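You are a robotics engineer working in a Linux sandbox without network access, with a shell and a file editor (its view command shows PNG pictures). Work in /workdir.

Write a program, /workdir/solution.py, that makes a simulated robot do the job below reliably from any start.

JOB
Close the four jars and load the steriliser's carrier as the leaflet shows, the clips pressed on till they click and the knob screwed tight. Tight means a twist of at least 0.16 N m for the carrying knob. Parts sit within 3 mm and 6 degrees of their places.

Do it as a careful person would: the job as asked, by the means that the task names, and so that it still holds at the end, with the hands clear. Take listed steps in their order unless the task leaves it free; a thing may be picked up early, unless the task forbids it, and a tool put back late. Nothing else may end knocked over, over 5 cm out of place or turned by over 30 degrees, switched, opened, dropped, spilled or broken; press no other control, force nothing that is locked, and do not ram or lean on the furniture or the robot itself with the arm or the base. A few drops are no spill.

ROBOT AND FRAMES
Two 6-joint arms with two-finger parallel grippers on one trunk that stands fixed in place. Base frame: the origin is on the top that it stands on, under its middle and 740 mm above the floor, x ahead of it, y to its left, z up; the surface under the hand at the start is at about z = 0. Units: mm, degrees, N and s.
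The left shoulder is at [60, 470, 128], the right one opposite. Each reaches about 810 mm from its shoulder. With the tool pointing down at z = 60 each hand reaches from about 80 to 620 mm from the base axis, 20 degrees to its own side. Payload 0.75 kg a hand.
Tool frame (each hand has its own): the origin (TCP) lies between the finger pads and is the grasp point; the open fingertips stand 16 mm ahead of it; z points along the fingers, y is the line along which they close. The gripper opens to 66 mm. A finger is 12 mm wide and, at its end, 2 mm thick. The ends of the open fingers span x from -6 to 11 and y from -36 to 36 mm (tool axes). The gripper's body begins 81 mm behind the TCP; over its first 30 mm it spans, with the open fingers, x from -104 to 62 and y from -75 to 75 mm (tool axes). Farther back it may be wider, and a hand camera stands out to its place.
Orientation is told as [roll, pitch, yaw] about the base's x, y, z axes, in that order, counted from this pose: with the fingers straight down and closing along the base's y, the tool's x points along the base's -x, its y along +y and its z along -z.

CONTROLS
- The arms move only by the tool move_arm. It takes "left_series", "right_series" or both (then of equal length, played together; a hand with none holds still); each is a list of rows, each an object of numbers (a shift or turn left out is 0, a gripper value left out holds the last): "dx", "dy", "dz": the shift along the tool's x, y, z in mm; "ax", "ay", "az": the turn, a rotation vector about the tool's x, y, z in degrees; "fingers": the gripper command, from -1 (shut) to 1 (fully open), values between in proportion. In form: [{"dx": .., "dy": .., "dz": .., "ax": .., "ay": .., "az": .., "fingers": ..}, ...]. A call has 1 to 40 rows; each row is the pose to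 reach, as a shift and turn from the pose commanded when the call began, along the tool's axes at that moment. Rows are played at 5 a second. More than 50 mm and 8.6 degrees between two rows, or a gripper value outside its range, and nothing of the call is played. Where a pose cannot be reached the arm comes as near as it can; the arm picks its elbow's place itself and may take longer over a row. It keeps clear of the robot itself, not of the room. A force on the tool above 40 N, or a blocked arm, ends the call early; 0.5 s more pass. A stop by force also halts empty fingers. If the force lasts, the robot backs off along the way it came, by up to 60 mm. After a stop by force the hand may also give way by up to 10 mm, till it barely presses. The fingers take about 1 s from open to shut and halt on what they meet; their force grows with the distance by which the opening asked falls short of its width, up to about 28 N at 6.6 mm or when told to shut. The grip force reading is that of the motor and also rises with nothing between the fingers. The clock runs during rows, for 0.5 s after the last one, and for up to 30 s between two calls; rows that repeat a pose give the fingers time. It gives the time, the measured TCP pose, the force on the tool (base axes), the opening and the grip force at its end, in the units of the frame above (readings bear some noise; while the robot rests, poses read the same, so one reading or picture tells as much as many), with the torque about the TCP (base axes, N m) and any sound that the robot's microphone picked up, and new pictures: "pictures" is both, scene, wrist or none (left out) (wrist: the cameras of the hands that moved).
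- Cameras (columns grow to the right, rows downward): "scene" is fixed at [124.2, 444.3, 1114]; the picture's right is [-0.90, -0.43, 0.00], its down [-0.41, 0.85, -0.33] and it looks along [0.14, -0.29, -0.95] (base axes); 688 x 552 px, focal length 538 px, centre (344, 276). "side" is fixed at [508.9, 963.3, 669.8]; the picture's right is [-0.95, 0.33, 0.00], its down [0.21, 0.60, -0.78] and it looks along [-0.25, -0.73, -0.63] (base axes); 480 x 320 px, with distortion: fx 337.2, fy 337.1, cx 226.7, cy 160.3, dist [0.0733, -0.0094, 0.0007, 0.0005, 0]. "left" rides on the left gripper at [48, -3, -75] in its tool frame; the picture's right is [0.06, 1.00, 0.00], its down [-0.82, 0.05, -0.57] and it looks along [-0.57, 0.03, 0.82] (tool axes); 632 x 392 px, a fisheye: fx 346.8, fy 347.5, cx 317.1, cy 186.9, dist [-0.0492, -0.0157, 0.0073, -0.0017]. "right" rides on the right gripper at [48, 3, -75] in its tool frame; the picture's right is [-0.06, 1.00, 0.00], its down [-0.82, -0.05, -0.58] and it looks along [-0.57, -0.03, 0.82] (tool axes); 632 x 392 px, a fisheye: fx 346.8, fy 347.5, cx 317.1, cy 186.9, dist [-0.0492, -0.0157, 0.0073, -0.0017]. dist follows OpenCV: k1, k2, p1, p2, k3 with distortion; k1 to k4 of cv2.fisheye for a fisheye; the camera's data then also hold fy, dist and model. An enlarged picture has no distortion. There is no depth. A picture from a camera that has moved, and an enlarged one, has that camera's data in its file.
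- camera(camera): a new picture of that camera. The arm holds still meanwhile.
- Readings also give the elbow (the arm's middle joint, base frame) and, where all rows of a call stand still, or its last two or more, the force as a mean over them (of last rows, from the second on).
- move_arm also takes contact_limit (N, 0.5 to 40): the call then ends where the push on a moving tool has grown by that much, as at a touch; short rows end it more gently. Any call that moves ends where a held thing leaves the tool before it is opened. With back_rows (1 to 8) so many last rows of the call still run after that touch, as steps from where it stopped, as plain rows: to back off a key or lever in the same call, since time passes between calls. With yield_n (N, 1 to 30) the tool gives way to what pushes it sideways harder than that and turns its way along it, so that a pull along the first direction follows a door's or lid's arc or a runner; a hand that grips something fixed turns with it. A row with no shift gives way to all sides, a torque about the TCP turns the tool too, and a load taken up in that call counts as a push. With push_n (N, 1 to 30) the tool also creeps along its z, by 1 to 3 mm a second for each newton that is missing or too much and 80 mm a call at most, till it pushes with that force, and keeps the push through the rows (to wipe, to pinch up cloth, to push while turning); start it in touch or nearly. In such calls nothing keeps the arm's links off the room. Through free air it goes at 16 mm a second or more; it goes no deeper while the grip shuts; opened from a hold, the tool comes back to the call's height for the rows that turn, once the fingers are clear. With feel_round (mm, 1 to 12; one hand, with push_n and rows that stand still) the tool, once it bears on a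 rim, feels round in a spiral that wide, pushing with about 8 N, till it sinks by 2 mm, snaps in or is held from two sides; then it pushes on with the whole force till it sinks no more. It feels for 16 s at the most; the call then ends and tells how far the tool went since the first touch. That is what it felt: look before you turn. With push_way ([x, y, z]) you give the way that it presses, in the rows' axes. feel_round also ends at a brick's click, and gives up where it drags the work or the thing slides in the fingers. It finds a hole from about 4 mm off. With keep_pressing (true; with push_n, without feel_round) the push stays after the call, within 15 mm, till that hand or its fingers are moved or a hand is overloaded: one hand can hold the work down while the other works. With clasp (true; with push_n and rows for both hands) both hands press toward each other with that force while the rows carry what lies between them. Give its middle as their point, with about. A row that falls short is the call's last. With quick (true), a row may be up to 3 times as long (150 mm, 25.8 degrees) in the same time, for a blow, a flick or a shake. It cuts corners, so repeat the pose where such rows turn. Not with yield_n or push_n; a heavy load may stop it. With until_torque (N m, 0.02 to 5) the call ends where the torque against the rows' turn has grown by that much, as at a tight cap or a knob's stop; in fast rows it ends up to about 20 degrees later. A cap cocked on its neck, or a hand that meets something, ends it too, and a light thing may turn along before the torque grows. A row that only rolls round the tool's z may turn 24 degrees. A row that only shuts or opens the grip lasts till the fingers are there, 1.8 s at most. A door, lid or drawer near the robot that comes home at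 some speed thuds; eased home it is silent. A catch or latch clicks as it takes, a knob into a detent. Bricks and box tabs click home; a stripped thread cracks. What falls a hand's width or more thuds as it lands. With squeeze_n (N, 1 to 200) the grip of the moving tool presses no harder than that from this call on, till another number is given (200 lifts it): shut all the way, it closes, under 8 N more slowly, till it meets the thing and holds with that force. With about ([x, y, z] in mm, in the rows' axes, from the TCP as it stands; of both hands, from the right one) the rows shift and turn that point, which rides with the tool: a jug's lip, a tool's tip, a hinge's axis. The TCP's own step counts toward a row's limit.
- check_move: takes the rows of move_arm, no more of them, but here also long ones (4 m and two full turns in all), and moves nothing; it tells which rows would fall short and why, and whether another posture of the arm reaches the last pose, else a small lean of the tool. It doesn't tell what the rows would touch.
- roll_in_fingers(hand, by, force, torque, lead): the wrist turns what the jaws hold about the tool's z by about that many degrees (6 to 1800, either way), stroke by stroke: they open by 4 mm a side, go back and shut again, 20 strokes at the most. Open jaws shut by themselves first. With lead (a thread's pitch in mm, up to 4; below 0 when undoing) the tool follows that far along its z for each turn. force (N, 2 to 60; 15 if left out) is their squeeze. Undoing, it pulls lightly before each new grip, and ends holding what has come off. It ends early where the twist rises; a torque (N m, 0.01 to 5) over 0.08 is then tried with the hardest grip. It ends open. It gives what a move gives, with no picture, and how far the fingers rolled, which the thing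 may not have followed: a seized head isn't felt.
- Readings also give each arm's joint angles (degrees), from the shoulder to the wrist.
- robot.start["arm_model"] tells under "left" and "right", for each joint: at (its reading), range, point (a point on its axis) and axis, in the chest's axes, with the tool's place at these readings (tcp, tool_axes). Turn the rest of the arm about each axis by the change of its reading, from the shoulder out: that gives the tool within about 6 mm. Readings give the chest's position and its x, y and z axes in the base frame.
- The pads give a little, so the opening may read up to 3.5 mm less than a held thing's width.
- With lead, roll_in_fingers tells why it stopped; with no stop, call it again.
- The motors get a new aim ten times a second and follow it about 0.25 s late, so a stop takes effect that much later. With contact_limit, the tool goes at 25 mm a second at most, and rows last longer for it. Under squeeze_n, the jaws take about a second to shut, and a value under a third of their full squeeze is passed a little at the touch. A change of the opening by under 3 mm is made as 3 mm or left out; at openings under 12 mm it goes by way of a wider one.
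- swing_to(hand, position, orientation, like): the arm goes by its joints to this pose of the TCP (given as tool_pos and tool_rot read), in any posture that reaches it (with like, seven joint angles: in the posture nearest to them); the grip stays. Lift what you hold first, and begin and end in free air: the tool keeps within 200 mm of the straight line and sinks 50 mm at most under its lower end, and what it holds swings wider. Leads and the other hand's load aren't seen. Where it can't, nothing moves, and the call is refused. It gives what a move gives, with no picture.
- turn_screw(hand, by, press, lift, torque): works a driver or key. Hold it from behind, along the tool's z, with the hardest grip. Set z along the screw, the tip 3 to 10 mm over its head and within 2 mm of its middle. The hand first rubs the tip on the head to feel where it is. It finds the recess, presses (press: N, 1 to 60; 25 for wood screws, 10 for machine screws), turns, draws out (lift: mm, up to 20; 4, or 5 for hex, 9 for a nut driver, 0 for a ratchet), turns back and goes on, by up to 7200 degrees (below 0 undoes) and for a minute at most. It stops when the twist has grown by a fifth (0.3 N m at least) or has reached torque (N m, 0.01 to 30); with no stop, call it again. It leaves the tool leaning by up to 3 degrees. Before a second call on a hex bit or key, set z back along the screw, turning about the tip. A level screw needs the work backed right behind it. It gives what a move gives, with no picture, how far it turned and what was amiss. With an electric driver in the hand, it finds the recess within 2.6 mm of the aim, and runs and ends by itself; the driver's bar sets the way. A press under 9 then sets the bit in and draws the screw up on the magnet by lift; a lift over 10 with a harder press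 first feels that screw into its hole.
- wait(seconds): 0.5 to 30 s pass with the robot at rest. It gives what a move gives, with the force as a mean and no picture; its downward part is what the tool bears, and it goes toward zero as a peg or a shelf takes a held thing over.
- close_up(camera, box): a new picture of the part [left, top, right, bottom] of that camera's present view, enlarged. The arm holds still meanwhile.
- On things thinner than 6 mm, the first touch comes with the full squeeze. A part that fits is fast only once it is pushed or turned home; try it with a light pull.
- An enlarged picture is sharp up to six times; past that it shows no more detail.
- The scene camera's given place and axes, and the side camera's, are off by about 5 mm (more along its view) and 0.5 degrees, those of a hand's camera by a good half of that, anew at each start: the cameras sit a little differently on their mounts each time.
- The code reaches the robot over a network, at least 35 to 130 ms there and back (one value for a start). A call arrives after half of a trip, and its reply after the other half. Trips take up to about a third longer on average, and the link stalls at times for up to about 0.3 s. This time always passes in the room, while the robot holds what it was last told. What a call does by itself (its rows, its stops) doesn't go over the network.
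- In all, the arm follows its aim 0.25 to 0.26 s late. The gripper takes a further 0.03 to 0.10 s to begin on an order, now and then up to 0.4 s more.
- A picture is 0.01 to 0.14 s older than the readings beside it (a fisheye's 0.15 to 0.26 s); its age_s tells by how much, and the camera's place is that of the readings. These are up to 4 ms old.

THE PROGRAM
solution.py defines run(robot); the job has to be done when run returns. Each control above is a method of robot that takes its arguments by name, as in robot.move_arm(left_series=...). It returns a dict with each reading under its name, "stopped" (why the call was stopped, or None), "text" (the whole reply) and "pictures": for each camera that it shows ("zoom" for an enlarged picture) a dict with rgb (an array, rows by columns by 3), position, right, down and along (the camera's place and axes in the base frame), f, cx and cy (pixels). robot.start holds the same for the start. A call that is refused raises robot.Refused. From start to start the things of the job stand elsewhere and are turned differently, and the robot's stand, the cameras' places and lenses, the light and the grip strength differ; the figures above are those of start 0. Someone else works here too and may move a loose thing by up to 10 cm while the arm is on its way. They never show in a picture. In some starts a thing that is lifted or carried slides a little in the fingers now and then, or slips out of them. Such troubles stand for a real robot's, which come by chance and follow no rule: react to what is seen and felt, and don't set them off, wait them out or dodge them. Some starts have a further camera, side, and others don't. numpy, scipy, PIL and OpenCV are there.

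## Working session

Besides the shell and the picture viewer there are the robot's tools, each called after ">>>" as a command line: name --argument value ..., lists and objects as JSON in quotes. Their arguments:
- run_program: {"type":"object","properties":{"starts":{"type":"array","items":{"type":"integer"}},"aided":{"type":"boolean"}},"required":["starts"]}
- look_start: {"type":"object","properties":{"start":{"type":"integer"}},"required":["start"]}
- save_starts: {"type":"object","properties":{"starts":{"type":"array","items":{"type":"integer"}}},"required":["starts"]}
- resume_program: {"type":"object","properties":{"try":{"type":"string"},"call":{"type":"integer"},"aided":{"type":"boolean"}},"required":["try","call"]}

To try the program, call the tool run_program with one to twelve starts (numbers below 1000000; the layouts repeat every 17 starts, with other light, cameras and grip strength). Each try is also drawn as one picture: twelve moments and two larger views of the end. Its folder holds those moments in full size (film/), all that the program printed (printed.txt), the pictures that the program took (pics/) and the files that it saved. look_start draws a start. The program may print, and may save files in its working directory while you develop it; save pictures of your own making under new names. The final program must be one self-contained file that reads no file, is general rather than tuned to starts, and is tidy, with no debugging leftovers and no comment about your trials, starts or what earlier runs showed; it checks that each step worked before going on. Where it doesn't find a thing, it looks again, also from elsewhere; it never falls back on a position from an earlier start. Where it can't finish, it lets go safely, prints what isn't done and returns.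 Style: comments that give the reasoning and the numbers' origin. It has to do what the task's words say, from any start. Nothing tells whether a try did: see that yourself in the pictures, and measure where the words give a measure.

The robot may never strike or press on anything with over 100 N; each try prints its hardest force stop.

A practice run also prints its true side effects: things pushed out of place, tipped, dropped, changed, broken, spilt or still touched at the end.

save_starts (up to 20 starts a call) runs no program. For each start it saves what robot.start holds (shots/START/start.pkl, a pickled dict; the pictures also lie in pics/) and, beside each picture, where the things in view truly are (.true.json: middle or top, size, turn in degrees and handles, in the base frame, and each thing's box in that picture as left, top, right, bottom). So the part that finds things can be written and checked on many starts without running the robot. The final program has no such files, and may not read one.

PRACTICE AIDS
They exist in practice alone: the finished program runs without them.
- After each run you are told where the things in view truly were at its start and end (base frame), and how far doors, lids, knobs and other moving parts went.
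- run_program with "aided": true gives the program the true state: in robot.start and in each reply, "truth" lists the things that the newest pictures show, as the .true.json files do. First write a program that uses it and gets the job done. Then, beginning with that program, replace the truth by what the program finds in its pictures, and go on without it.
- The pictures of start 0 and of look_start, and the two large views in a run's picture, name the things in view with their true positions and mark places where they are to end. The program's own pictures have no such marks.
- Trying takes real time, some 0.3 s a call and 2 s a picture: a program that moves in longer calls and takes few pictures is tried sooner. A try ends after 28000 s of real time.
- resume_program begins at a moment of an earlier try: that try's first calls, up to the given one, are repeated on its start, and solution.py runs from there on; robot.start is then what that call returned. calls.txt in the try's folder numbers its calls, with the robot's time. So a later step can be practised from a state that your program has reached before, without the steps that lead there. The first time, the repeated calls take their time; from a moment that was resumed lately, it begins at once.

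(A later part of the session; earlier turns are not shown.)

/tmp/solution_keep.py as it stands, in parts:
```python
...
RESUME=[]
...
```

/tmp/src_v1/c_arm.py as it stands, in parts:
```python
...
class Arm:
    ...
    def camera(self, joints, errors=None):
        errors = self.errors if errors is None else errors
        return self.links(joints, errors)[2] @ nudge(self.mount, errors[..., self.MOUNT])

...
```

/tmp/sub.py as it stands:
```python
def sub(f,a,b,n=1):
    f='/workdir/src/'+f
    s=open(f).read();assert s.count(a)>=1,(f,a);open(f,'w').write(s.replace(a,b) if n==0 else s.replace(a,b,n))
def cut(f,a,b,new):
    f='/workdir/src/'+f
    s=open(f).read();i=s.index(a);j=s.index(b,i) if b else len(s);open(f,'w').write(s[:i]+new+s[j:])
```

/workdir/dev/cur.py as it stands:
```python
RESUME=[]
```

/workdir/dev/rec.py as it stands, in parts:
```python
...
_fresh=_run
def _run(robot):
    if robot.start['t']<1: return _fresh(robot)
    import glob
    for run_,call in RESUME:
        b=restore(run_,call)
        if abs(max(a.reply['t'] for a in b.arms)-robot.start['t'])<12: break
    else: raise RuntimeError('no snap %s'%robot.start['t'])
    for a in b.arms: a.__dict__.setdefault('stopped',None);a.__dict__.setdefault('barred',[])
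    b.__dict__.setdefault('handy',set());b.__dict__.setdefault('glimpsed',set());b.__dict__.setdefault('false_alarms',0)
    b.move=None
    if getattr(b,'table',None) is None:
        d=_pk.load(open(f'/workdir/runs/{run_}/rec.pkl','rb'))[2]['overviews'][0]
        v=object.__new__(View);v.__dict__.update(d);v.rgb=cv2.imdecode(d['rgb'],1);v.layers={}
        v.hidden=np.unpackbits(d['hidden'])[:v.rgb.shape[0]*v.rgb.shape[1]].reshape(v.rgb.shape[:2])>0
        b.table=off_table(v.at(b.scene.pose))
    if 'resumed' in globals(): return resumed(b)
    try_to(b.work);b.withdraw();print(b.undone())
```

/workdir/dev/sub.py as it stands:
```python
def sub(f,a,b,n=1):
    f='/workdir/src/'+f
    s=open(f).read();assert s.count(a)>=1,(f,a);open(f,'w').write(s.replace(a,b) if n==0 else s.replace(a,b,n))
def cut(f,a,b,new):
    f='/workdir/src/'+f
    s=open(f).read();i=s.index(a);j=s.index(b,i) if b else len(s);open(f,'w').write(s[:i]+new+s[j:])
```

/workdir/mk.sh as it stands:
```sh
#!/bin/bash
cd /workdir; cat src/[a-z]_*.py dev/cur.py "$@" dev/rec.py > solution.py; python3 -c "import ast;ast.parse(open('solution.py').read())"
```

```bash
cd /workdir; ./mk.sh; cat src/h_bench.py
```

```text
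# ---------------------------------------------------------------------------------------------
# What stands where, and where the arms truly are
# ---------------------------------------------------------------------------------------------

OPEN_HAND = hand_balls(FULL_OPENING)
FOLDED = [-35, 112, 0, 103, 0]      # shoulder to wrist, with the fingertips 260 mm above the table
FAR_WALL = block(1000, 0, 2000, 0, (150, 2000))
ANYWHERE = block(400, 0, 195, 0, (300, 700))    # the table, as high as the thermometer


def levelled(pose):
    """The pose set upright on the table."""
    return shift(*pose[:2, 3]) @ turn("z", bearing(pose[:3, 0]))


def viewpoints(arm, point, distances, slants, blocks):
    """The postures from which the hand camera sees the point, just beyond the fingertips."""
    around, slant, roll, distance = grid(np.arange(0, 360, 30), slants, np.arange(0, 360, 45), distances).T
    cameras = (shift(*point) @ turn("z", around) @ turn("y", slant) @ turn("z", roll)
               @ shift(0, 0, distance) @ turn("x", 169))
    postures = arm.solve(cameras @ inverse(arm.mount))
    postures = postures[arm.allows(postures) & (np.abs(postures[:, 3]) < 70) & (postures[:, 4] > 25)]
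    return postures[arm_clearance(arm, postures, OPEN_HAND, blocks) > 30]


class Calibration:
    """Finds an arm's errors from hand pictures of its own fingers and of the empty carrier."""

    VIEWS = 9
    MODEL_ERROR = [0.25, 0.25, 0.25, 0.05, 0.05, 0.05]  # what the chain leaves unexplained

    def __init__(self, arm, carrier):
        self.arm, self.carrier = arm, carrier
        self.doubt = np.diag(arm.SPREAD)    # its columns are the ways in which the errors may be off
        self.fingers = None

    @staticmethod
    def sighting(view, fit, floor):
        """A fit as the camera sees it, and the matrix that turns a miss into standard deviations."""
        axes = np.kron(np.eye(2), view.pose[:3, :3])
        covariance = np.linalg.inv(axes.T @ fit.weight @ axes + 1e-4 * np.eye(6)) + np.diag(np.square(floor))
        return inverse(view.pose) @ fit.pose, np.linalg.cholesky(np.linalg.inv(covariance)).T

    def best_postures(self, blocks):
        """Pick, one by one, the views that tell the most about the errors."""
        arm = self.arm
        postures = viewpoints(arm, self.carrier[:3, 3] + [0, 0, 30], [260, 330], [10, 25, 40], blocks)
        seen = [inverse(arm.camera(postures, arm.errors + 0.01 * way)) @ self.carrier for way in (0, *self.doubt)]
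        slopes = np.stack([gap(pose, seen[0]) / 0.01 / self.MODEL_ERROR for pose in seen[1:]], -1)
        gains, known, chosen = np.swapaxes(slopes, 1, 2) @ slopes, np.eye(24), []
        for _ in range(self.VIEWS):
            chosen.append(np.argmax(np.linalg.slogdet(known + gains)[1]))
            known = known + gains[chosen[-1]]
            gains[chosen[-1]] = 0
        return sorted(postures[chosen], key=lambda joints: joints[5])

    def see_fingers(self, views):
        arm = self.arm
        views = [view.at(arm.mount) for view in views]
        for view in views:
            view.hidden = np.zeros_like(view.hidden)
        doubt = about(arm.mount[:3, 3], np.eye(4), arm.SPREAD[arm.MOUNT])
        fit = Fit(finger_shape(FULL_OPENING), views, np.eye(4), doubt, widths=(25, 18, 12, 8, 6, 4, 3, 2, 1.5, 1.5))
        if fit.score < 0.6:
            raise Trouble(f"the {arm.side} camera does not make out its fingers")
        self.fingers = self.sighting(views[0], fit, [0.1] * 6)

    def see_carrier(self, joints, view):
        """The carrier as this view shows it, searched for wherever the errors may yet put it."""
        view = view.at(self.arm.camera(joints))
        errors = self.arm.errors + np.random.default_rng(0).normal(size=(80, 24)) @ self.doubt.T
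        guesses = view.pose @ inverse(self.arm.camera(joints, errors)) @ self.carrier
        loose, across = [20, 20, 20, 3, 3, 3], view.pose[:3, :3]
        fit = locate(CARRIER_SHAPE, view, guesses, loose, 12, 3, across)
        closer = [nudge(fit.pose, [*(depth * across[:, 2]), 0, 0, 0]) for depth in (0, -3, 3, -6, 6)]
        fit = locate(CARRIER_SHAPE, view, closer, loose, 4, 1, across, keep=2)
        log('cal',self.arm.side,round(fit.score,2),round(fit.seen,2))  # DEV
        return [(joints, *self.sighting(view, fit, self.MODEL_ERROR))] if fit.score > 0.74 else []

    def solve(self, sightings):
        """Fit the errors to the sightings, and tell how many of these agree with the result."""
        arm = self.arm
        joints, seen, scales = map(np.array, zip(*sightings))

        def misses(amounts):
            errors = arm.USUAL + arm.SPREAD * amounts
            carrier = scales @ gap(inverse(arm.camera(joints, errors)) @ self.carrier, seen)[..., None]
            fingers = self.fingers[1] @ gap(inverse(nudge(arm.mount, errors[arm.MOUNT])), self.fingers[0])
            return np.concatenate([carrier.ravel(), fingers, amounts])

        result = optimize.least_squares(misses, (arm.errors - arm.USUAL) / arm.SPREAD, loss="soft_l1", f_scale=2)
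        arm.errors = arm.USUAL + arm.SPREAD * result.x
        self.doubt = arm.SPREAD[:, None] * np.linalg.cholesky(np.linalg.inv(result.jac.T @ result.jac))
        log('cal miss',length(result.fun[:-30].reshape(-1, 6)))  # DEV
        return np.sum(length(result.fun[:-30].reshape(-1, 6)) < 8)

    def run(self, blocks):
        arm, shots, sightings = self.arm, [], []
        outline = apply(self.carrier, np.vstack([grid([-88, 88], [-88, 88], [0]), [0, 0, STUD_TOP]]))
        for posture in self.best_postures(blocks):
            arm.go(route(arm, posture, OPEN_HAND, blocks))
            shots.append((arm.joints, arm.picture(outline, 35)))
        self.see_fingers([arm.lens] + [view for _, view in shots[::2]])
        for shot in shots:
            sightings += self.see_carrier(*shot)
            if sightings:
                self.solve(sightings)
        # The first views were searched with little to go by, so all are looked at once more.
        sightings = [sighting for shot in shots for sighting in self.see_carrier(*shot)]
        if len(sightings) < 7 or self.solve(sightings) < 7:
            raise Trouble(f"the {arm.side} camera's views of the carrier do not agree")


class Bench:
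    """The arms, the scene camera and all that is known about the things on the table."""

    def __init__(self, robot):
        self.robot = robot
        self.arms = [Arm(robot, "left"), Arm(robot, "right")]
        self.scene = View(robot.start["pictures"]["scene"])
        self.things = []
        self.parked = set()
        self.glimpsed = set()   # things that only one picture has shown so far
        self.lost = []          # things that were not where they were thought to be
        self.unsafe = []        # blocks that cover where a missing thing may stand
        self.table = None       # what off_table() tells

    def all(self, *kinds):
        return [thing for thing in self.things if thing.kind in kinds]

    @property
    def carrier(self):
        return self.all(CARRIER)[0]

    def blocks(self, *leave_out):
        return [*ROBOT_BLOCKS, FAR_WALL, *self.unsafe,
                *(part for thing in self.things if thing not in leave_out for part in thing.blocks())]

    def pillars(self, thing):
        """What may stand between a camera and the thing that it looks at."""
        return [(*other.pose[:2, 3], 27, other.points[:, 2].max()) for other in self.all(*JARS, LID)
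                if lean(other.pose) < 10 and length((other.pose - thing.pose)[:2, 3]) > 20]

    def from_edge(self, poses):
        """How far these poses are inside the table's edge."""
        cells = (np.searchsorted(axis[:-1], poses[..., i, 3]) for i, axis in enumerate((PLAN_X, PLAN_Y)))
        return -self.table[tuple(cells)]

    def bulk(self, arm):
        """The balls that ride with this hand, and the blocks that they have to keep clear of."""
        return hand_balls(arm.opening), self.blocks()

    def go_by_joints(self, arm, posture, pace=40):
        arm.go(route(arm, posture, *self.bulk(arm)), pace)

    def go_to(self, arm, tool):
        self.go_by_joints(arm, arm.solve(tool))

    # ----- clearing the view

    def park(self, arm, waist=90):
        """Fold the arm over its foot and swing it aside, out of the other's way and the camera's."""
        waist = np.copysign(waist, SHOULDERS[arm.side][1, 3])
        if arm not in self.parked:
            self.go_by_joints(arm, np.array([arm.joints[0], *FOLDED]))
        if abs(arm.joints[0] - waist) > 5:
            arm.go([[arm.joints[0], *FOLDED], [waist, *FOLDED]])
        self.parked.add(arm)

    def stow(self, arm):
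        """Swing the arm behind the table, where it hides the least from the scene camera."""
        self.park(arm, 155)
        arm.go([[arm.joints[0], -15, 100, 0, 95, 0]])

    def clear_view(self):
        for arm in sorted(self.arms, key=lambda arm: arm in self.parked):
            self.stow(arm)

    def use(self, arm):
        """Only one arm works at a time, so that the two never meet."""
        for other in set(self.arms) - self.parked - {arm}:
            self.park(other)
        if arm in self.parked:
            arm.go([[arm.joints[0], *FOLDED], [0, *FOLDED]])
            self.parked.remove(arm)

    # ----- the scene camera

    def without_robot(self, view):
        view.hide(grid([-45, 45], [-45, 45], [0, 60]), 2)
        for arm in self.arms:
            upper, fore, tool = arm.links(arm.joints)
            for link, corners in ((SHOULDERS[arm.side], grid([-75, 75], [-75, 75], [-128, -40])),
                                  (SHOULDERS[arm.side] @ turn("z", 45), grid([-80, 80], [-80, 80], [-128])),
                                  (upper, grid([-25, 25], [-40, 40], [0, 300])),
                                  (upper, grid([-20, 90], [-50, 50], [265, 335])),
                                  (fore, grid([0, 300], [-25, 25], [-25, 25])),
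                                  (tool, grid([-100, 55], [-25, 25], [-135, -80])),
                                  (tool, grid([-30, 30], [-70, 70], [-200, -60])),
                                  (tool, grid([-15, 15], [-1, 1], [-60, 16]) * [1, arm.opening / 2 + 10, 1])):
                view.hide(apply(link, corners), 2)
        return view

    def close_up(self, points):
        box = self.scene.box_round(points, 8, self.scene.size[0] / self.scene.size[1])
        shot = self.robot.close_up(camera="scene", box=box)["pictures"]["zoom"]
        return self.without_robot(View(shot).at(self.scene.pose))

    def overview(self):
        """The scene picture three times enlarged, pieced together from nine close-ups."""
        whole = self.robot.camera(camera="scene")["pictures"]["scene"]
        (width, height), centre = self.scene.size, 3 * self.scene.centre
        canvas = np.zeros((3 * height, 3 * width, 3), np.uint8)
        for left, top in itertools.product(*(np.linspace(0, size * 2 // 3, 3, dtype=int) for size in (width, height))):
            box = [int(v) for v in (left, top, min(width, left + width // 3 + 1), top + height // 3)]
            tile = View(self.robot.close_up(camera="scene", box=box)["pictures"]["zoom"])
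            # Each close-up has its own exposure, which would leave edges at the seams.
            gain = whole["rgb"][box[1]:box[3], box[0]:box[2]].mean() / tile.rgb.mean()
            zoom = 3 * self.scene.focal[0] / tile.focal[0]
            cv2.warpAffine((tile.rgb * gain).clip(0, 255).astype(np.uint8),
                           np.column_stack([zoom * np.eye(2), centre - zoom * tile.centre]),
                           canvas.shape[1::-1], canvas, cv2.INTER_LINEAR, cv2.BORDER_TRANSPARENT)
        view = View(dict(whole, rgb=canvas))
        view.focal, view.centre = 3 * self.scene.focal, centre
        SAVE.setdefault('overviews',[]).append(pack(self.without_robot(view.at(self.scene.pose))))  # DEV
        return self.without_robot(view.at(self.scene.pose))

    def measure_carrier(self, rough):
        """The empty carrier's exact pose. Since it stands level, it also shows the scene camera's error."""
        view = self.close_up(rough.points)
        fit = locate(CARRIER_SHAPE, view, [nudge(rough.pose, [0, 0, z, 0, 0, yaw])
                                           for z in (0, -8, 8) for yaw in (0, -2, 2)], [8, 8, 10, 0.7, 0.7, 5], 4, 0.8)
        # Only the tube tells one quarter turn from another.
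        fit = max((Fit(CARRIER_SHAPE, [view], fit.pose @ turn("z", quarter), [2, 2, 5, 0.5, 0.5, 2])
                   for quarter in (0, 90, 180, 270)), key=lambda fit: fit.score)
        log('scene carrier',to_six(fit.pose),fit.score)  # DEV
        if fit.score < 0.7:
            raise Trouble("the carrier is not clearly seen")
        self.scene.pose = levelled(fit.pose) @ inverse(fit.pose) @ self.scene.pose
        return Thing(CARRIER, levelled(fit.pose))

    # ----- finding everything

    def missing(self):
        return [kind for kind in KINDS if len(self.all(kind)) < kind.count]

    def add_from(self, view, least=0.0):
        """Take up the missing things that the view shows by at least this margin, and tell where else they may be."""
        hints = []
        for kind in self.missing():
            found = search(kind, view, self.things)[:kind.count - len(self.all(kind))]
            log('  found',kind.name,['%s %.2f/%.2f'%(t.middle.round(),t.cue,t.score) for t,_ in found])  # DEV
            sure = [thing for thing, margin in found if margin >= least]
            self.things += sure
            self.glimpsed.update(sure)
            hints += [thing.middle for thing, margin in found if margin < least]
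        # Until the tall things have been found, they may stand anywhere.
        self.unsafe = [] if self.all(THERMOMETER) and self.all(LEAFLET) else [ANYWHERE]
        return hints

    def postures_over(self, spot, distances, slants):
        """The nearer arm that can look at the spot, and its postures for that, the steepest first."""
        for arm in sorted(self.arms, key=lambda arm: length(SHOULDERS[arm.side][:3, 3] - spot)):
            postures = viewpoints(arm, spot, distances, slants, self.blocks())
            if len(postures):
                self.use(arm)
                steepness = unit(arm.camera(postures)[:, :3, 3] - spot)[:, 2] - np.abs(postures[:, 5]) / 2000
                return arm, postures[np.argsort(-steepness)]
        return None, []

    def picture_from(self, arm, posture, points=None):
        self.go_by_joints(arm, posture)
        if arm.opening < FULL_OPENING - 3:      # shut fingers hide the middle of the view
            arm.set_fingers(FULL_OPENING)
        return arm.picture(points)

    def views_of(self, spots):
        """A wide picture from a hand's camera of each spot that an arm gets over."""
        for spot in spots:
            arm, postures = self.postures_over(spot, [330, 400], [0, 15, 30])
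            if arm:
                log('look_around',spot,[k.name for k in self.missing()])  # DEV
                yield self.picture_from(arm, postures[0])

    @staticmethod
    def spots_left(view):
        """Spots all over the table; first those of which this view shows the least."""
        spots = grid([120, 330, 540], np.arange(-600, 601, 200), [0])
        blind = ndimage.uniform_filter(1.0 - plan_view(view, 0)[1], 100)
        return spots[np.argsort(-blind[np.searchsorted(PLAN_X, spots[:, 0]), np.searchsorted(PLAN_Y, spots[:, 1])])]

    def set_up(self):
        """Find the things and calibrate both arms."""
        self.unsafe = [ANYWHERE]
        self.clear_view()
        view = self.overview()
        rough = search(CARRIER, view, [])
        if not rough:
            raise Trouble("the carrier is not seen")
        self.things = [self.measure_carrier(rough[0][0])]
        view = view.at(self.scene.pose)
        view.layers = {}
        self.table = off_table(view)
        spots = [*self.add_from(view, 0.05), *self.spots_left(view)]
        log('missing',[k.name for k in self.missing()])  # DEV
        # Should someone push the carrier meanwhile, its post may come to stand anywhere within 10 cm.
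        post = block(*self.carrier.pose[:2, 3], WASHER_TOP, 105)
        for arm in self.arms:
            self.use(arm)
            Calibration(arm, self.carrier.pose).run([*self.blocks(), post])
        for view in self.views_of(itertools.takewhile(lambda _: self.missing(), spots)):
            SAVE.setdefault('looks',[]).append(pack(view))  # DEV
            self.add_from(view)
        self.unsafe = []
        snap(self);[log(t.kind.name,to_six(t.pose)) for t in self.things]  # DEV

    # ----- finding a thing again

    def two_views(self, thing):
        """Close pictures of a thing's place, from above and from about 30 degrees aside."""
        spot, reach = thing.middle * [1, 1, 0] + 15 * UP, np.ptp(thing.kind.points, axis=0).max() / 2 + 20
        arm, postures = self.postures_over(spot, np.array([170, 230, 300]) + 0.7 * reach, [12, 30, 45, 55])
        if not arm:
            return []
        eyes, square, pillars = arm.camera(postures)[:, :3, 3], grid([-1, 0, 1], [-1, 0, 1], [0]), self.pillars(thing)
        hidden = np.array([1 - unobstructed(spot + 15 * square, eye, pillars).mean() for eye in eyes])
        sights, first = unit(eyes - spot), np.argmin(hidden + np.linspace(0, 1, len(eyes)))
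        apart = np.abs(sights @ sights[first] - np.cos(np.radians(32)))
        aside = np.argmin(travel(postures - postures[first]) / 60 + 8 * apart + 6 * hidden)
        outline = np.vstack([spot + reach * square, thing.points])
        return [self.picture_from(arm, posture, outline) for posture in postures[[first, aside]]]

    def examine(self, thing):
        """Tell whether the thing lies here, and find how: after a fall it may lean or be overturned.

        One picture allows many poses, so a second one has to bear the pose out.
        """
        views, shape, best = self.two_views(thing), thing.kind.shape, (0, thing.pose)
        # It may lie on anything near it, even across the 36 mm between two jars.
        levels = {0, *(6 * round(part[-1] / 6) for other in self.things for part in other.blocks()
                       if part[-1] < 130 and beside(*thing.middle[:2], part) < 24)}
        shifts = grid(np.arange(-24, 25, 3), np.arange(-24, 25, 3), [0])
        for tips, tilt in (([], 2), ([14, 30], 12)):
            if not views or best[0] > thing.kind.enough[2] + 0.2:
                break
            for start in scan(shape, views[0], ways_to_lie(thing, levels, tips), shifts, 3, 10, ()):
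                middle = Thing(thing.kind, start).middle
                first = Fit(shape, views[:1], start, about(middle, start, [6, 6, 8, tilt, tilt, 10]),
                            widths=np.geomspace(3, 0.3, 8) * views[0].scale(start))
                second = locate(shape, views[1], [first.pose], about(middle, first.pose, [2, 2, 3, 2, 2, 2]), 4, 1,
                                views[1].pose[:3, :3], keep=1, centred=True)
                score = min(first.judged().score, second.judged().score) * (min(first.seen, second.seen) > 0.4)
                best = max(best, (score, second.pose), key=lambda pair: pair[0])
            log('EXAMINE',thing.kind.name,thing.middle,levels,tips,'score %.2f'%best[0],to_six(best[1]),lean(best[1]));[show(v,shape,best[1]) for v in views];truth(thing.kind.name,thing.middle)  # DEV
        thing.pose = best[1]
        return best[0] > thing.kind.enough[2]

    def sightings(self, kind, lost):
        """Where a missing thing may lie: close to where it was lost, or else anywhere on the table."""
        others = [thing for thing in self.things if thing.kind is not kind]
        outside = [thing for thing in others if length((thing.pose - self.carrier.pose)[:2, 3]) > 107]

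        def in_view(view, hidden, doubt):
            SAVE.setdefault('finds',[]).append((kind.name,pack(view),[(t.kind.name,t.pose) for t in self.things]))  # DEV
            found = search(kind, view, hidden, fallen=True)
            log('  found',kind.name,['%s %.2f/%.2f'%(t.middle.round(),t.cue,t.score) for t,_ in found])  # DEV
            return [thing for thing, margin in found
                    if margin > -doubt and not any(thing.near(known, 25) for known in self.all(kind))][:2]

        # It may also have fallen into the carrier, but the glints there pass for much, so that comes last.
        close = list(self.views_of([lost.middle * [1, 1, 0]] if lost else []))
        for view in close:
            yield from in_view(view, others, 0.3)
        if lost:
            yield Thing(kind, lost.pose)
        self.clear_view()
        overview = self.overview()
        spots = self.spots_left(overview)
        yield from in_view(overview, others, 0.2)
        for view in [*close, overview]:
            yield from in_view(view, outside, 0.3)
        for view in self.views_of(spots):
            yield from in_view(view, others, 0.2)
            yield from in_view(view, outside, 0.05)

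    def find(self, kind, lost=None):
        """Search till one more thing of this kind is found, or there is nowhere left to look."""
        # It may have been moved by 10 cm, and stand in the way there.
        self.unsafe = [block(*lost.middle[:2], np.ptp(kind.points[:, 2]) + 6, 130)] if lost else []
        # What has been lost at one place again and again is likely a shadow or a glint.
        ruled_out = [thing for thing in self.lost if thing.kind is kind
                     and sum(other.kind is kind and other.near(thing, 10) for other in self.lost) > 3]
        try:
            for thing in self.sightings(kind, lost):
                if not any(length((thing.middle - other.middle)[:2]) < 12 for other in ruled_out):
                    ruled_out.append(copy.copy(thing))
                    if self.examine(thing) and not any(thing.near(known, 8) for known in self.all(kind)):
                        self.things.append(thing)
                        return
        finally:
            self.unsafe = []
```

>>> run_program --starts '[344]' --aided true

```text
start 344: the program ran to its end; ended at 1784 s after 1130 calls; force stops 0; side effects: none; picture: runs/056_start344/film.png
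truly, at the start (base frame, mm): jar carrier middle [372.0, 97.0, 74.0], turned -96.0 degrees; cherry jar middle [141.0, 320.0, 41.0], turned -96.0 degrees; rubber seal middle [301.0, -118.0, 18.0], turned -179.0 degrees; glass lid middle [186.0, 31.0, 9.0], turned -58.0 degrees; bean jar middle [453.0, 310.0, 41.0], turned -170.0 degrees; rubber seal middle [302.0, -202.0, 18.0], turned -179.0 degrees; glass lid middle [326.0, 317.0, 9.0], turned -81.0 degrees; mirabelle jar middle [471.0, 407.0, 41.0], turned 145.0 degrees; rubber seal middle [303.0, -286.0, 18.0], turned -179.0 degrees; glass lid middle [222.0, 476.0, 9.0], turned -133.0 degrees; damson jar middle [642.0, -10.0, 41.0], turned -17.0 degrees; rubber seal middle [304.0, -370.0, 18.0], turned -179.0 degrees; glass lid middle [350.0, 433.0, 9.0], turned -136.0 degrees; preserving thermometer middle [610.0, -116.0, 98.0], turned -108.0 degrees; spring clip middle [203.0, -296.0, 7.0], turned 111.0 degrees; spring clip middle [493.0, -152.0, 7.0], turned 17.0 degrees
truly, at the end (base frame, mm): jar carrier middle [372.0, 97.0, 74.0], turned -96.0 degrees; cherry jar middle [424.0, 138.0, 53.0], turned -26.0 degrees; rubber seal middle [429.0, 141.0, 92.0], turned 37.0 degrees; glass lid middle [425.0, 137.0, 95.0], turned 5.0 degrees; bean jar middle [413.0, 46.0, 53.0], turned 74.0 degrees; rubber seal middle [334.0, 144.0, 92.0], turned -52.0 degrees; glass lid middle [320.0, 56.0, 95.0], turned -148.0 degrees; mirabelle jar middle [331.0, 148.0, 53.0], turned 95.0 degrees; rubber seal middle [416.0, 43.0, 92.0], turned -52.0 degrees; glass lid middle [413.0, 47.0, 95.0], turned 146.0 degrees; damson jar middle [321.0, 57.0, 53.0], turned 173.0 degrees; rubber seal middle [324.0, 60.0, 92.0],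 turned 38.0 degrees; glass lid middle [331.0, 148.0, 95.0], turned -173.0 degrees; preserving thermometer middle [460.0, 88.0, 104.0], turned -67.0 degrees; spring clip middle [424.0, 138.0, 99.0], turned -96.0 degrees; spring clip middle [413.0, 46.0, 99.0], turned -96.0 degrees
Trouble: the bean jar is not where it was
Trouble: the left hand has met something
The jars are closed and the carrier is loaded.
```

```bash
cd /workdir; sed -n 1,60p runs/055_start344/calls.txt | tr '\n' ';'; python3 - <<'E'
exec(open('dev/sub.py').read())
sub('dev/rec.py',"    import glob\n","""    if not RESUME:
        st=dict(robot.wait(seconds=0.5));st['pictures']={c:robot.camera(camera=c)['pictures'][c] for c in('scene','left','right')}
        robot.start=st
        return _fresh(robot)
""")
E
./mk.sh
```

```text
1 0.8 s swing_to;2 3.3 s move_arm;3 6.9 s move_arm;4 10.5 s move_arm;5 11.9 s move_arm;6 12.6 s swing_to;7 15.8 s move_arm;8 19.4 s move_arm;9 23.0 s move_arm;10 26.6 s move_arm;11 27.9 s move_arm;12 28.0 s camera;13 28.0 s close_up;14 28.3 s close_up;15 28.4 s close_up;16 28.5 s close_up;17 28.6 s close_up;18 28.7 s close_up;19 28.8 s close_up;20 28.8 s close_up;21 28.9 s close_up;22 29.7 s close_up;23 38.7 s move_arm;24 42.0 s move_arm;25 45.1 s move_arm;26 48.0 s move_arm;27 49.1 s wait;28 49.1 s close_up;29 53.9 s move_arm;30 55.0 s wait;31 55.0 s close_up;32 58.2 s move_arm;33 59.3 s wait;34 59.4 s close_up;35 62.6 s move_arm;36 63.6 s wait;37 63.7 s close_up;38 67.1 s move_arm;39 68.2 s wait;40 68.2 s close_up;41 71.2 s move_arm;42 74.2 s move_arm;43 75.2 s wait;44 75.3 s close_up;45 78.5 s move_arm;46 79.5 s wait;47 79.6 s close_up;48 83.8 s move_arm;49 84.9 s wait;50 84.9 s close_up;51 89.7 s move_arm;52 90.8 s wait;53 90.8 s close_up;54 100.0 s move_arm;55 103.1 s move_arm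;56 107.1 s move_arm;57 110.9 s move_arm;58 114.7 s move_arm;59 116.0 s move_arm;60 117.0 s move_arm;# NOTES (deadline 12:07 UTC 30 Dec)
  File "<stdin>", line 2, in <module>
  File "<string>", line 3, in sub
FileNotFoundError: [Errno 2] No such file or directory: '/workdir/src/dev/rec.py'
```

```bash
cd /workdir; cat dev/sub.py; python3 - <<'E'
exec(open('dev/sub.py').read())
sub('../dev/rec.py',"    import glob\n","""    if not RESUME:
        st=dict(robot.wait(seconds=0.5));st['pictures']={c:robot.camera(camera=c)['pictures'][c] for c in('scene','left','right')}
        robot.start=st
        return _fresh(robot)
""")
E
./mk.sh; tail -25 solution.py | head -12
```

```text
def sub(f,a,b,n=1):
    f='/workdir/src/'+f
    s=open(f).read();assert s.count(a)>=1,(f,a);open(f,'w').write(s.replace(a,b) if n==0 else s.replace(a,b,n))
def cut(f,a,b,new):
    f='/workdir/src/'+f
    s=open(f).read();i=s.index(a);j=s.index(b,i) if b else len(s);open(f,'w').write(s[:i]+new+s[j:])
        log(_tb.format_exc());print(_tb.format_exc()[-400:])
    finally:
        log('real time',round(_tm.time()-_t0),'cpu',round(_tm.process_time()),'peak',__import__('resource').getrusage(0).ru_maxrss//1024)
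        _pk.dump((_strip(robot.start),_rec.calls,SAVE),open('rec.pkl','wb'))
_fresh=_run
def _run(robot):
    if robot.start['t']<1: return _fresh(robot)
    if not RESUME:
        st=dict(robot.wait(seconds=0.5));st['pictures']={c:robot.camera(camera=c)['pictures'][c] for c in('scene','left','right')}
        robot.start=st
        return _fresh(robot)
    for run_,call in RESUME:
```

>>> resume_program --try "runs/055_start344" --call 60 --aided true

```text
start 344: the program ran to its end; ended at 2027 s after 1177 calls; force stops 0; side effects: none; picture: runs/057_start344/film.png
truly, at the start (base frame, mm): jar carrier middle [372.0, 97.0, 74.0], turned -96.0 degrees; cherry jar middle [141.0, 320.0, 41.0], turned -96.0 degrees; rubber seal middle [301.0, -118.0, 18.0], turned -179.0 degrees; glass lid middle [186.0, 31.0, 9.0], turned -58.0 degrees; bean jar middle [453.0, 310.0, 41.0], turned -170.0 degrees; rubber seal middle [302.0, -202.0, 18.0], turned -179.0 degrees; glass lid middle [326.0, 317.0, 9.0], turned -81.0 degrees; mirabelle jar middle [471.0, 407.0, 41.0], turned 145.0 degrees; rubber seal middle [303.0, -286.0, 18.0], turned -179.0 degrees; glass lid middle [222.0, 476.0, 9.0], turned -133.0 degrees; damson jar middle [642.0, -10.0, 41.0], turned -17.0 degrees; rubber seal middle [304.0, -370.0, 18.0], turned -179.0 degrees; glass lid middle [350.0, 433.0, 9.0], turned -136.0 degrees; preserving thermometer middle [610.0, -116.0, 98.0], turned -108.0 degrees; spring clip middle [203.0, -296.0, 7.0], turned 111.0 degrees; spring clip middle [493.0, -152.0, 7.0], turned 17.0 degrees
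truly, at the end (base frame, mm): jar carrier middle [451.0, 137.0, 74.0], turned -94.0 degrees; cherry jar middle [501.0, 180.0, 53.0], turned -23.0 degrees; rubber seal middle [411.0, 183.0, 92.0], turned -49.0 degrees; glass lid middle [401.0, 93.0, 95.0], turned -79.0 degrees; bean jar middle [494.0, 88.0, 53.0], turned 148.0 degrees; rubber seal middle [497.0, 85.0, 92.0], turned -49.0 degrees; glass lid middle [501.0, 179.0, 95.0], turned -55.0 degrees; mirabelle jar middle [408.0, 186.0, 53.0], turned 124.0 degrees; rubber seal middle [405.0, 97.0, 92.0], turned 41.0 degrees; glass lid middle [494.0, 89.0, 95.0], turned -32.0 degrees; damson jar middle [401.0, 93.0, 53.0], turned -2.0 degrees; rubber seal middle [505.0, 183.0, 92.0], turned 41.0 degrees; glass lid middle [408.0, 186.0, 95.0], turned -155.0 degrees; preserving thermometer middle [539.0, 132.0, 104.0], turned -19.0 degrees; spring clip middle [494.0, 88.0, 99.0], turned -94.0 degrees; spring clip middle [501.0, 180.0, 99.0], turned -94.0 degrees
Trouble: the damson jar hangs askew
Trouble: the left arm was stopped: a row was out of reach
The jars are closed and the carrier is loaded.
```

```bash
cd /workdir; grep -E "TROUBLE|plan|LET GO|SQUARED|PRESSED|PLACED|CLIP|KNOB|TIGHT|  press|truth" runs/057_start344/out.txt | cut -c1-220 | sed -n 1,200p
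```

```text
[87] plan [('left', 0, 0, [415.0, 182.0])] 1.06
[126] LET GO mirabelle jar [-0.82 -0.69  0.87] -0.31999250328833284 2.077458113863835
[126]    truth mirabelle jar [408.0, 186.0, 53.0] 124.0 0 [12.0, 93.0]
[126] PLACED mirabelle jar [-0.82 -0.69  0.87] -0.31999250328833284 2.077458113863835 t 336.7
[126]    truth mirabelle jar [408.0, 186.0, 53.0] 124.0 0 [12.0, 93.0]
[126] plan [('left', 0, 0, [509.0, 177.0])] 1.08
[159] LET GO cherry jar [0.55 0.87 1.1 ] 0.005399188385354137 0.2755552494700481
[159]    truth cherry jar [501.0, 180.0, 53.0] -22.0 0 [12.0, 93.0]
[159] PLACED cherry jar [0.55 0.87 1.1 ] 0.005399188385354137 0.2755552494700481 t 374.8
[159]    truth cherry jar [501.0, 180.0, 53.0] -22.0 0 [12.0, 93.0]
[159] plan [('left', 2, 10, [503.0, 83.0])] 1.2
[193] LET GO bean jar [ 0.18 -1.37  0.75] -0.2752561700870757 2.0151936251461717
[193]    truth bean jar [494.0, 86.0, 53.0] 148.0 0 [12.0, 93.0]
[193] PLACED bean jar [ 0.18 -1.37  0.75] -0.2752561700870757 2.0151936251461717 t 414.0
[193]    truth bean jar [494.0, 86.0, 53.0] 148.0 0 [12.0, 93.0]
[193] plan [('right', 9, 55, [110.0, 160.0]), ('left', 0, 0, [409.0, 89.0])] 4.33
[223] TROUBLE the damson jar hangs askew ['  File "solution.py", line 2292, in carry', '    ~~~~~~~~~~^^', '    raise Trouble(f"the {self.thing.kind.name} hangs askew")']
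[231] plan [('right', 6, 30, [409.0, 89.0])] 1.59
[266] LET GO damson jar [-3.54  1.71 -0.16] 0.8785968951921177 1.4754315533938234
[266]    truth damson jar [401.0, 93.0, 53.0] -1.0 0 [12.0, 93.0]
[266] PLACED damson jar [-3.54  1.71 -0.16] 0.8785968951921177 1.4754315533938234 t 570.2
[266]    truth damson jar [401.0, 93.0, 53.0] -1.0 0 [12.0, 93.0]
[266] plan [('right', 0, 0, [150.0, -120.0]), ('left', 35, 0, [411.0, 92.0])] 2.94
[292] plan [('left', 35, 0, [411.0, 92.0])] 1.75
[326] LET GO seal [ 0.01 -0.23  1.06] 0.5660409450630937 0.9490191600564447
[326]    truth rubber seal [405.0, 98.0, 92.0] 42.0 1 [89.0, 95.0]
[326] PLACED seal [0.   0.   1.06] 0.5660409450630937 0.9490191600564447 t 664.6
[326]    truth rubber seal [405.0, 98.0, 92.0] 42.0 1 [89.0, 95.0]
[326] plan [('left', 72, 15, [415.0, 183.0])] 2.58
[360] LET GO seal [0.82 0.57 1.49] -0.21007601794087805 1.676673541465377
[360]    truth rubber seal [411.0, 183.0, 93.0] -49.0 2 [90.0, 96.0]
[360] PLACED seal [0.   0.   1.49] -0.21007601794087805 1.676673541465377 t 707.8
[360]    truth rubber seal [411.0, 183.0, 93.0] -49.0 2 [90.0, 96.0]
[360] plan [('right', 0, 0, [150.0, -120.0]), ('left', 0, 0, [509.0, 176.0])] 2.39
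[389] plan [('left', 0, 0, [509.0, 176.0])] 1.14
[429] LET GO seal [0.68 0.27 1.97] -0.38289644353616836 2.1701601607171717
[429]    truth rubber seal [505.0, 183.0, 93.0] 41.0 2 [90.0, 96.0]
[429] PLACED seal [-0.   -0.    1.97] -0.38289644353616836 2.1701601607171717 t 836.1
[429]    truth rubber seal [505.0, 183.0, 93.0] 41.0 2 [90.0, 96.0]
[429] plan [('right', 0, 0, [150.0, -120.0]), ('left', 80, 0, [501.0, 83.0])] 3.07
[458] plan [('left', 80, 0, [501.0, 83.0])] 1.88
[493] LET GO seal [0.37 0.8  2.03] -0.33553643835676894 2.414310455640948
[493]    truth rubber seal [496.0, 83.0, 93.0] -49.0 3 [89.0, 97.0]
[493] PLACED seal [-0.    0.    2.03] -0.33553643835676894 2.414310455640948 t 941.2
[493]    truth rubber seal [496.0, 83.0, 93.0] -49.0 3 [89.0, 97.0]
[493] plan [('left', 0, 0, [410.0, 90.0])] 1.07
[524] LET GO lid [0.81 0.2  1.7 ] 0.9343206549491558 0.9678391337737485
[524]    truth glass lid [401.0, 92.0, 96.0] -79.0 1 [87.0, 105.0]
[524] PLACED lid [0.81 0.2  1.7 ] 0.9343206549491558 0.9678391337737485 t 980.2
[524]    truth glass lid [401.0, 92.0, 96.0] -79.0 1 [87.0, 105.0]
[524] plan [('left', 0, 0, [416.0, 184.0])] 1.09
[556] LET GO lid [0.02 0.42 1.17] 0.23457891759613858 0.4167365566606888
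[556]    truth glass lid [409.0, 186.0, 95.0] -155.0 1 [87.0, 104.0]
[556] PLACED lid [0.02 0.42 1.17] 0.23457891759613858 0.4167365566606888 t 1016.5
[556]    truth glass lid [409.0, 186.0, 95.0] -155.0 1 [87.0, 104.0]
[556] plan [('left', 0, 0, [509.0, 176.0])] 1.09
[588] LET GO lid [ 0.2  -0.32  1.74] 0.5064197228816312 0.29968014885286953
[588]    truth glass lid [502.0, 179.0, 96.0] -55.0 0 [87.0, 105.0]
[588] PLACED lid [ 0.2  -0.32  1.74] 0.5064197228816312 0.29968014885286953 t 1052.0
[588]    truth glass lid [502.0, 179.0, 96.0] -55.0 0 [87.0, 105.0]
[588] plan [('left', 2, 10, [501.0, 84.0])] 1.2
[590] TROUBLE the left arm was stopped: a row was out of reach ['  File "solution.py", line 1450, in go_by_joints', '    ~~~~~~^^^^^^^^^^^^^^^^^^^^^^^^^^^^^^^^^^^^^^^^^^^^', '    raise Trouble(f"the {self.side} arm was s
[590] plan [('left', 1, 10, [501.0, 84.0])] 1.22
[624] LET GO lid [-0.18  0.88  2.11] 0.5926555639907747 2.2599631838419354
[624]    truth glass lid [493.0, 88.0, 96.0] -32.0 3 [86.0, 106.0]
[632]   press [ 0.15 -0.65  2.22] [16.6, -14.4, 3.9] None None
[633]   press [-0.17 -0.36  2.  ] [4.9, -2.7, 4.0] None None
[634]   press [-0.2  -0.28  1.79] [8.7, -7.5, 14.2] None None
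[640] PRESSED [-0.7   0.24  1.8 ] 0.6154434227491947 2.2244461803021016
[640]    truth glass lid [492.0, 88.0, 96.0] -32.0 2 [87.0, 106.0]
[640]    truth rubber seal [495.0, 84.0, 93.0] -49.0 2 [90.0, 96.0]
[640] PLACED lid [-0.7   0.24  1.8 ] 0.6154434227491947 2.2244461803021016 t 1126.9
[640]    truth glass lid [492.0, 88.0, 96.0] -32.0 2 [87.0, 106.0]
[640] plan [('right', 7, 60, [190.0, 80.0]), ('left', 8, 0, [409.0, 89.0])] 3.41
[672] plan [('left', 8, 0, [409.0, 89.0])] 1.08
[708] LET GO clip [0.59 0.63 2.8 ] 0.3588334298174516 0.34737064846396754
[708]    truth spring clip [493.0, -152.0, 7.0] 17.0 90 [0.0, 14.0]
[710] CLIP [0.73 0.34 2.8 ] 0.3588334298174516 0.34737064846396754
[715]   press [ 1.24 -0.38  3.54] [4.4, -5.4, 16.2] None None
[716]   press [ 1.16 -0.28  3.43] [2.9, -2.6, 17.6] None None
[717]   press [0.79 0.22 2.43] [-1.5, 1.1, 17.2] None snap
[717]   press [0.79 0.22 2.43] [-1.5, 1.1, 17.2] None snap
[718] PLACED clip [0. 0. 0.] 0.0 0.0 t 1245.5
[718]    truth spring clip [493.0, -152.0, 7.0] 17.0 90 [0.0, 14.0]
[718] plan [('right', 7, 60, [150.0, -120.0]), ('left', 10, 15, [501.0, 84.0])] 3.51
[749] plan [('left', 10, 15, [501.0, 84.0])] 1.29
[790] LET GO clip [0.65 3.63 2.63] -0.17822090916625655 0.695669161885944
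[790]    truth spring clip [496.0, 87.0, 100.0] -94.0 0 [83.0, 117.0]
[792] CLIP [1.21 1.61 2.63] -0.17822090916625655 0.695669161885944
[797]   press [0.44 0.09 4.32] [15.8, -11.2, 4.1] None None
[798]   press [0.23 0.28 4.11] [12.0, -7.8, 5.7] None None
[799]   press [0.24 0.28 3.91] [12.4, -9.4, 10.0] None None
[800]   press [0.1  0.34 3.8 ] [10.6, -8.5, 14.6] None None
[801]   press [-1.27  1.12  3.6 ] [7.0, -5.1, 16.9] None None
[802]   press [-1.27  1.12  3.1 ] [7.4, -6.8, 20.8] None snap
[802]   press [-1.27  1.12  3.1 ] [7.4, -6.8, 20.8] None snap
[803] PLACED clip [-0.  0.  0.] 0.0 0.0 t 1367.5
[803]    truth spring clip [494.0, 88.0, 99.0] -94.0 0 [82.0, 116.0]
[803] plan [('right', 24, 0, [225.0, 37.0]), ('left', 4, 45, [417.0, 182.0])] 3.71
[832] plan [('left', 4, 45, [417.0, 182.0])] 2.54
[871] LET GO clip [ 0.48 -0.8   0.98] -0.41069475297092595 0.8657977798238353
[871]    truth spring clip [494.0, 88.0, 99.0] -94.0 0 [82.0, 116.0]
[873] CLIP [-0.14 -1.27  0.98] -0.41069475297092595 0.8657977798238353
[878]   press [ 1.01 -0.18  1.96] [4.2, -3.4, 13.5] None None
[879]   press [ 1.04 -0.28  1.86] [2.1, -2.7, 16.1] None None
[880]   press [ 1.14 -0.31  1.85] [2.9, -1.2, 20.7] None snap
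[880]   press [ 1.14 -0.31  1.85] [2.9, -1.2, 20.7] None snap
[881] PLACED clip [ 0. -0.  0.] 0.0 0.0 t 1492.6
[881]    truth spring clip [494.0, 88.0, 99.0] -94.0 0 [82.0, 116.0]
[881] plan [('right', 4, 45, [190.0, 80.0]), ('left', 8, 0, [510.0, 176.0])] 3.29
[909] plan [('left', 8, 0, [510.0, 176.0])] 1.09
[944] LET GO clip [ 0.19 -0.    2.11] 0.15730792358731094 1.2381273549546006
[944]    truth spring clip [501.0, 179.0, 100.0] -94.0 0 [83.0, 117.0]
[946] CLIP [0.33 0.01 2.11] 0.15730792358731094 1.2381273549546006
[951]   press [-0.01 -0.18  4.04] [13.1, -9.3, 5.6] None None
[952]   press [-0.29 -0.05  3.92] [2.2, -0.8, 1.9] None None
[953]   press [-0.39 -0.05  3.82] [8.8, -6.8, 10.6] None None
[954]   press [-1.25  0.34  3.63] [-4.9, 3.8, 7.1] None None
[955]   press [-1.15  0.34  3.33] [3.0, -1.0, 14.8] None None
[956]   press [-1.34  0.44  3.23] [-6.1, 3.6, 15.4] None None
[957]   press [-1.67  0.67  2.64] [-6.4, 4.0, 17.1] None snap
[957]   press [-1.67  0.67  2.64] [-6.4, 4.0, 17.1] None snap
[958] PLACED clip [ 0. -0.  0.] 0.0 0.0 t 1610.6
[958]    truth spring clip [501.0, 180.0, 99.0] -94.0 0 [82.0, 116.0]
[958] plan [('right', 0, 0, [190.0, 40.0]), ('left', 0, 0, [459.0, 133.0])] 2.16
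[985] plan [('left', 0, 0, [459.0, 133.0])] 1.07
[1018] PLACED knob [-0.   0.   8.5] 0.0 0.0 t 1709.7
[1023] KNOB left 0.0 -150 150 [ 1.01 -0.35  8.5 ]
[1115] TIGHT True 7 [459.85 132.42 136.37] t 1921.9
[1118] TIGHT [459.43 132.61 135.13]
[1118] plan [('right', 7, 75, [547.0, 127.0])] 3.46
[1173] LET GO thermometer [0.55 0.05 0.36] -0.08033282950935217 0.29507614531639403
[1173]    truth preserving thermometer [539.0, 132.0, 104.0] -19.0 0 [12.0, 196.0]
[1173] PLACED thermometer [0.55 0.05 0.36] -0.08033282950935217 0.29507614531639403 t 2013.5
[1173]    truth preserving thermometer [539.0, 132.0, 104.0] -19.0 0 [12.0, 196.0]
```

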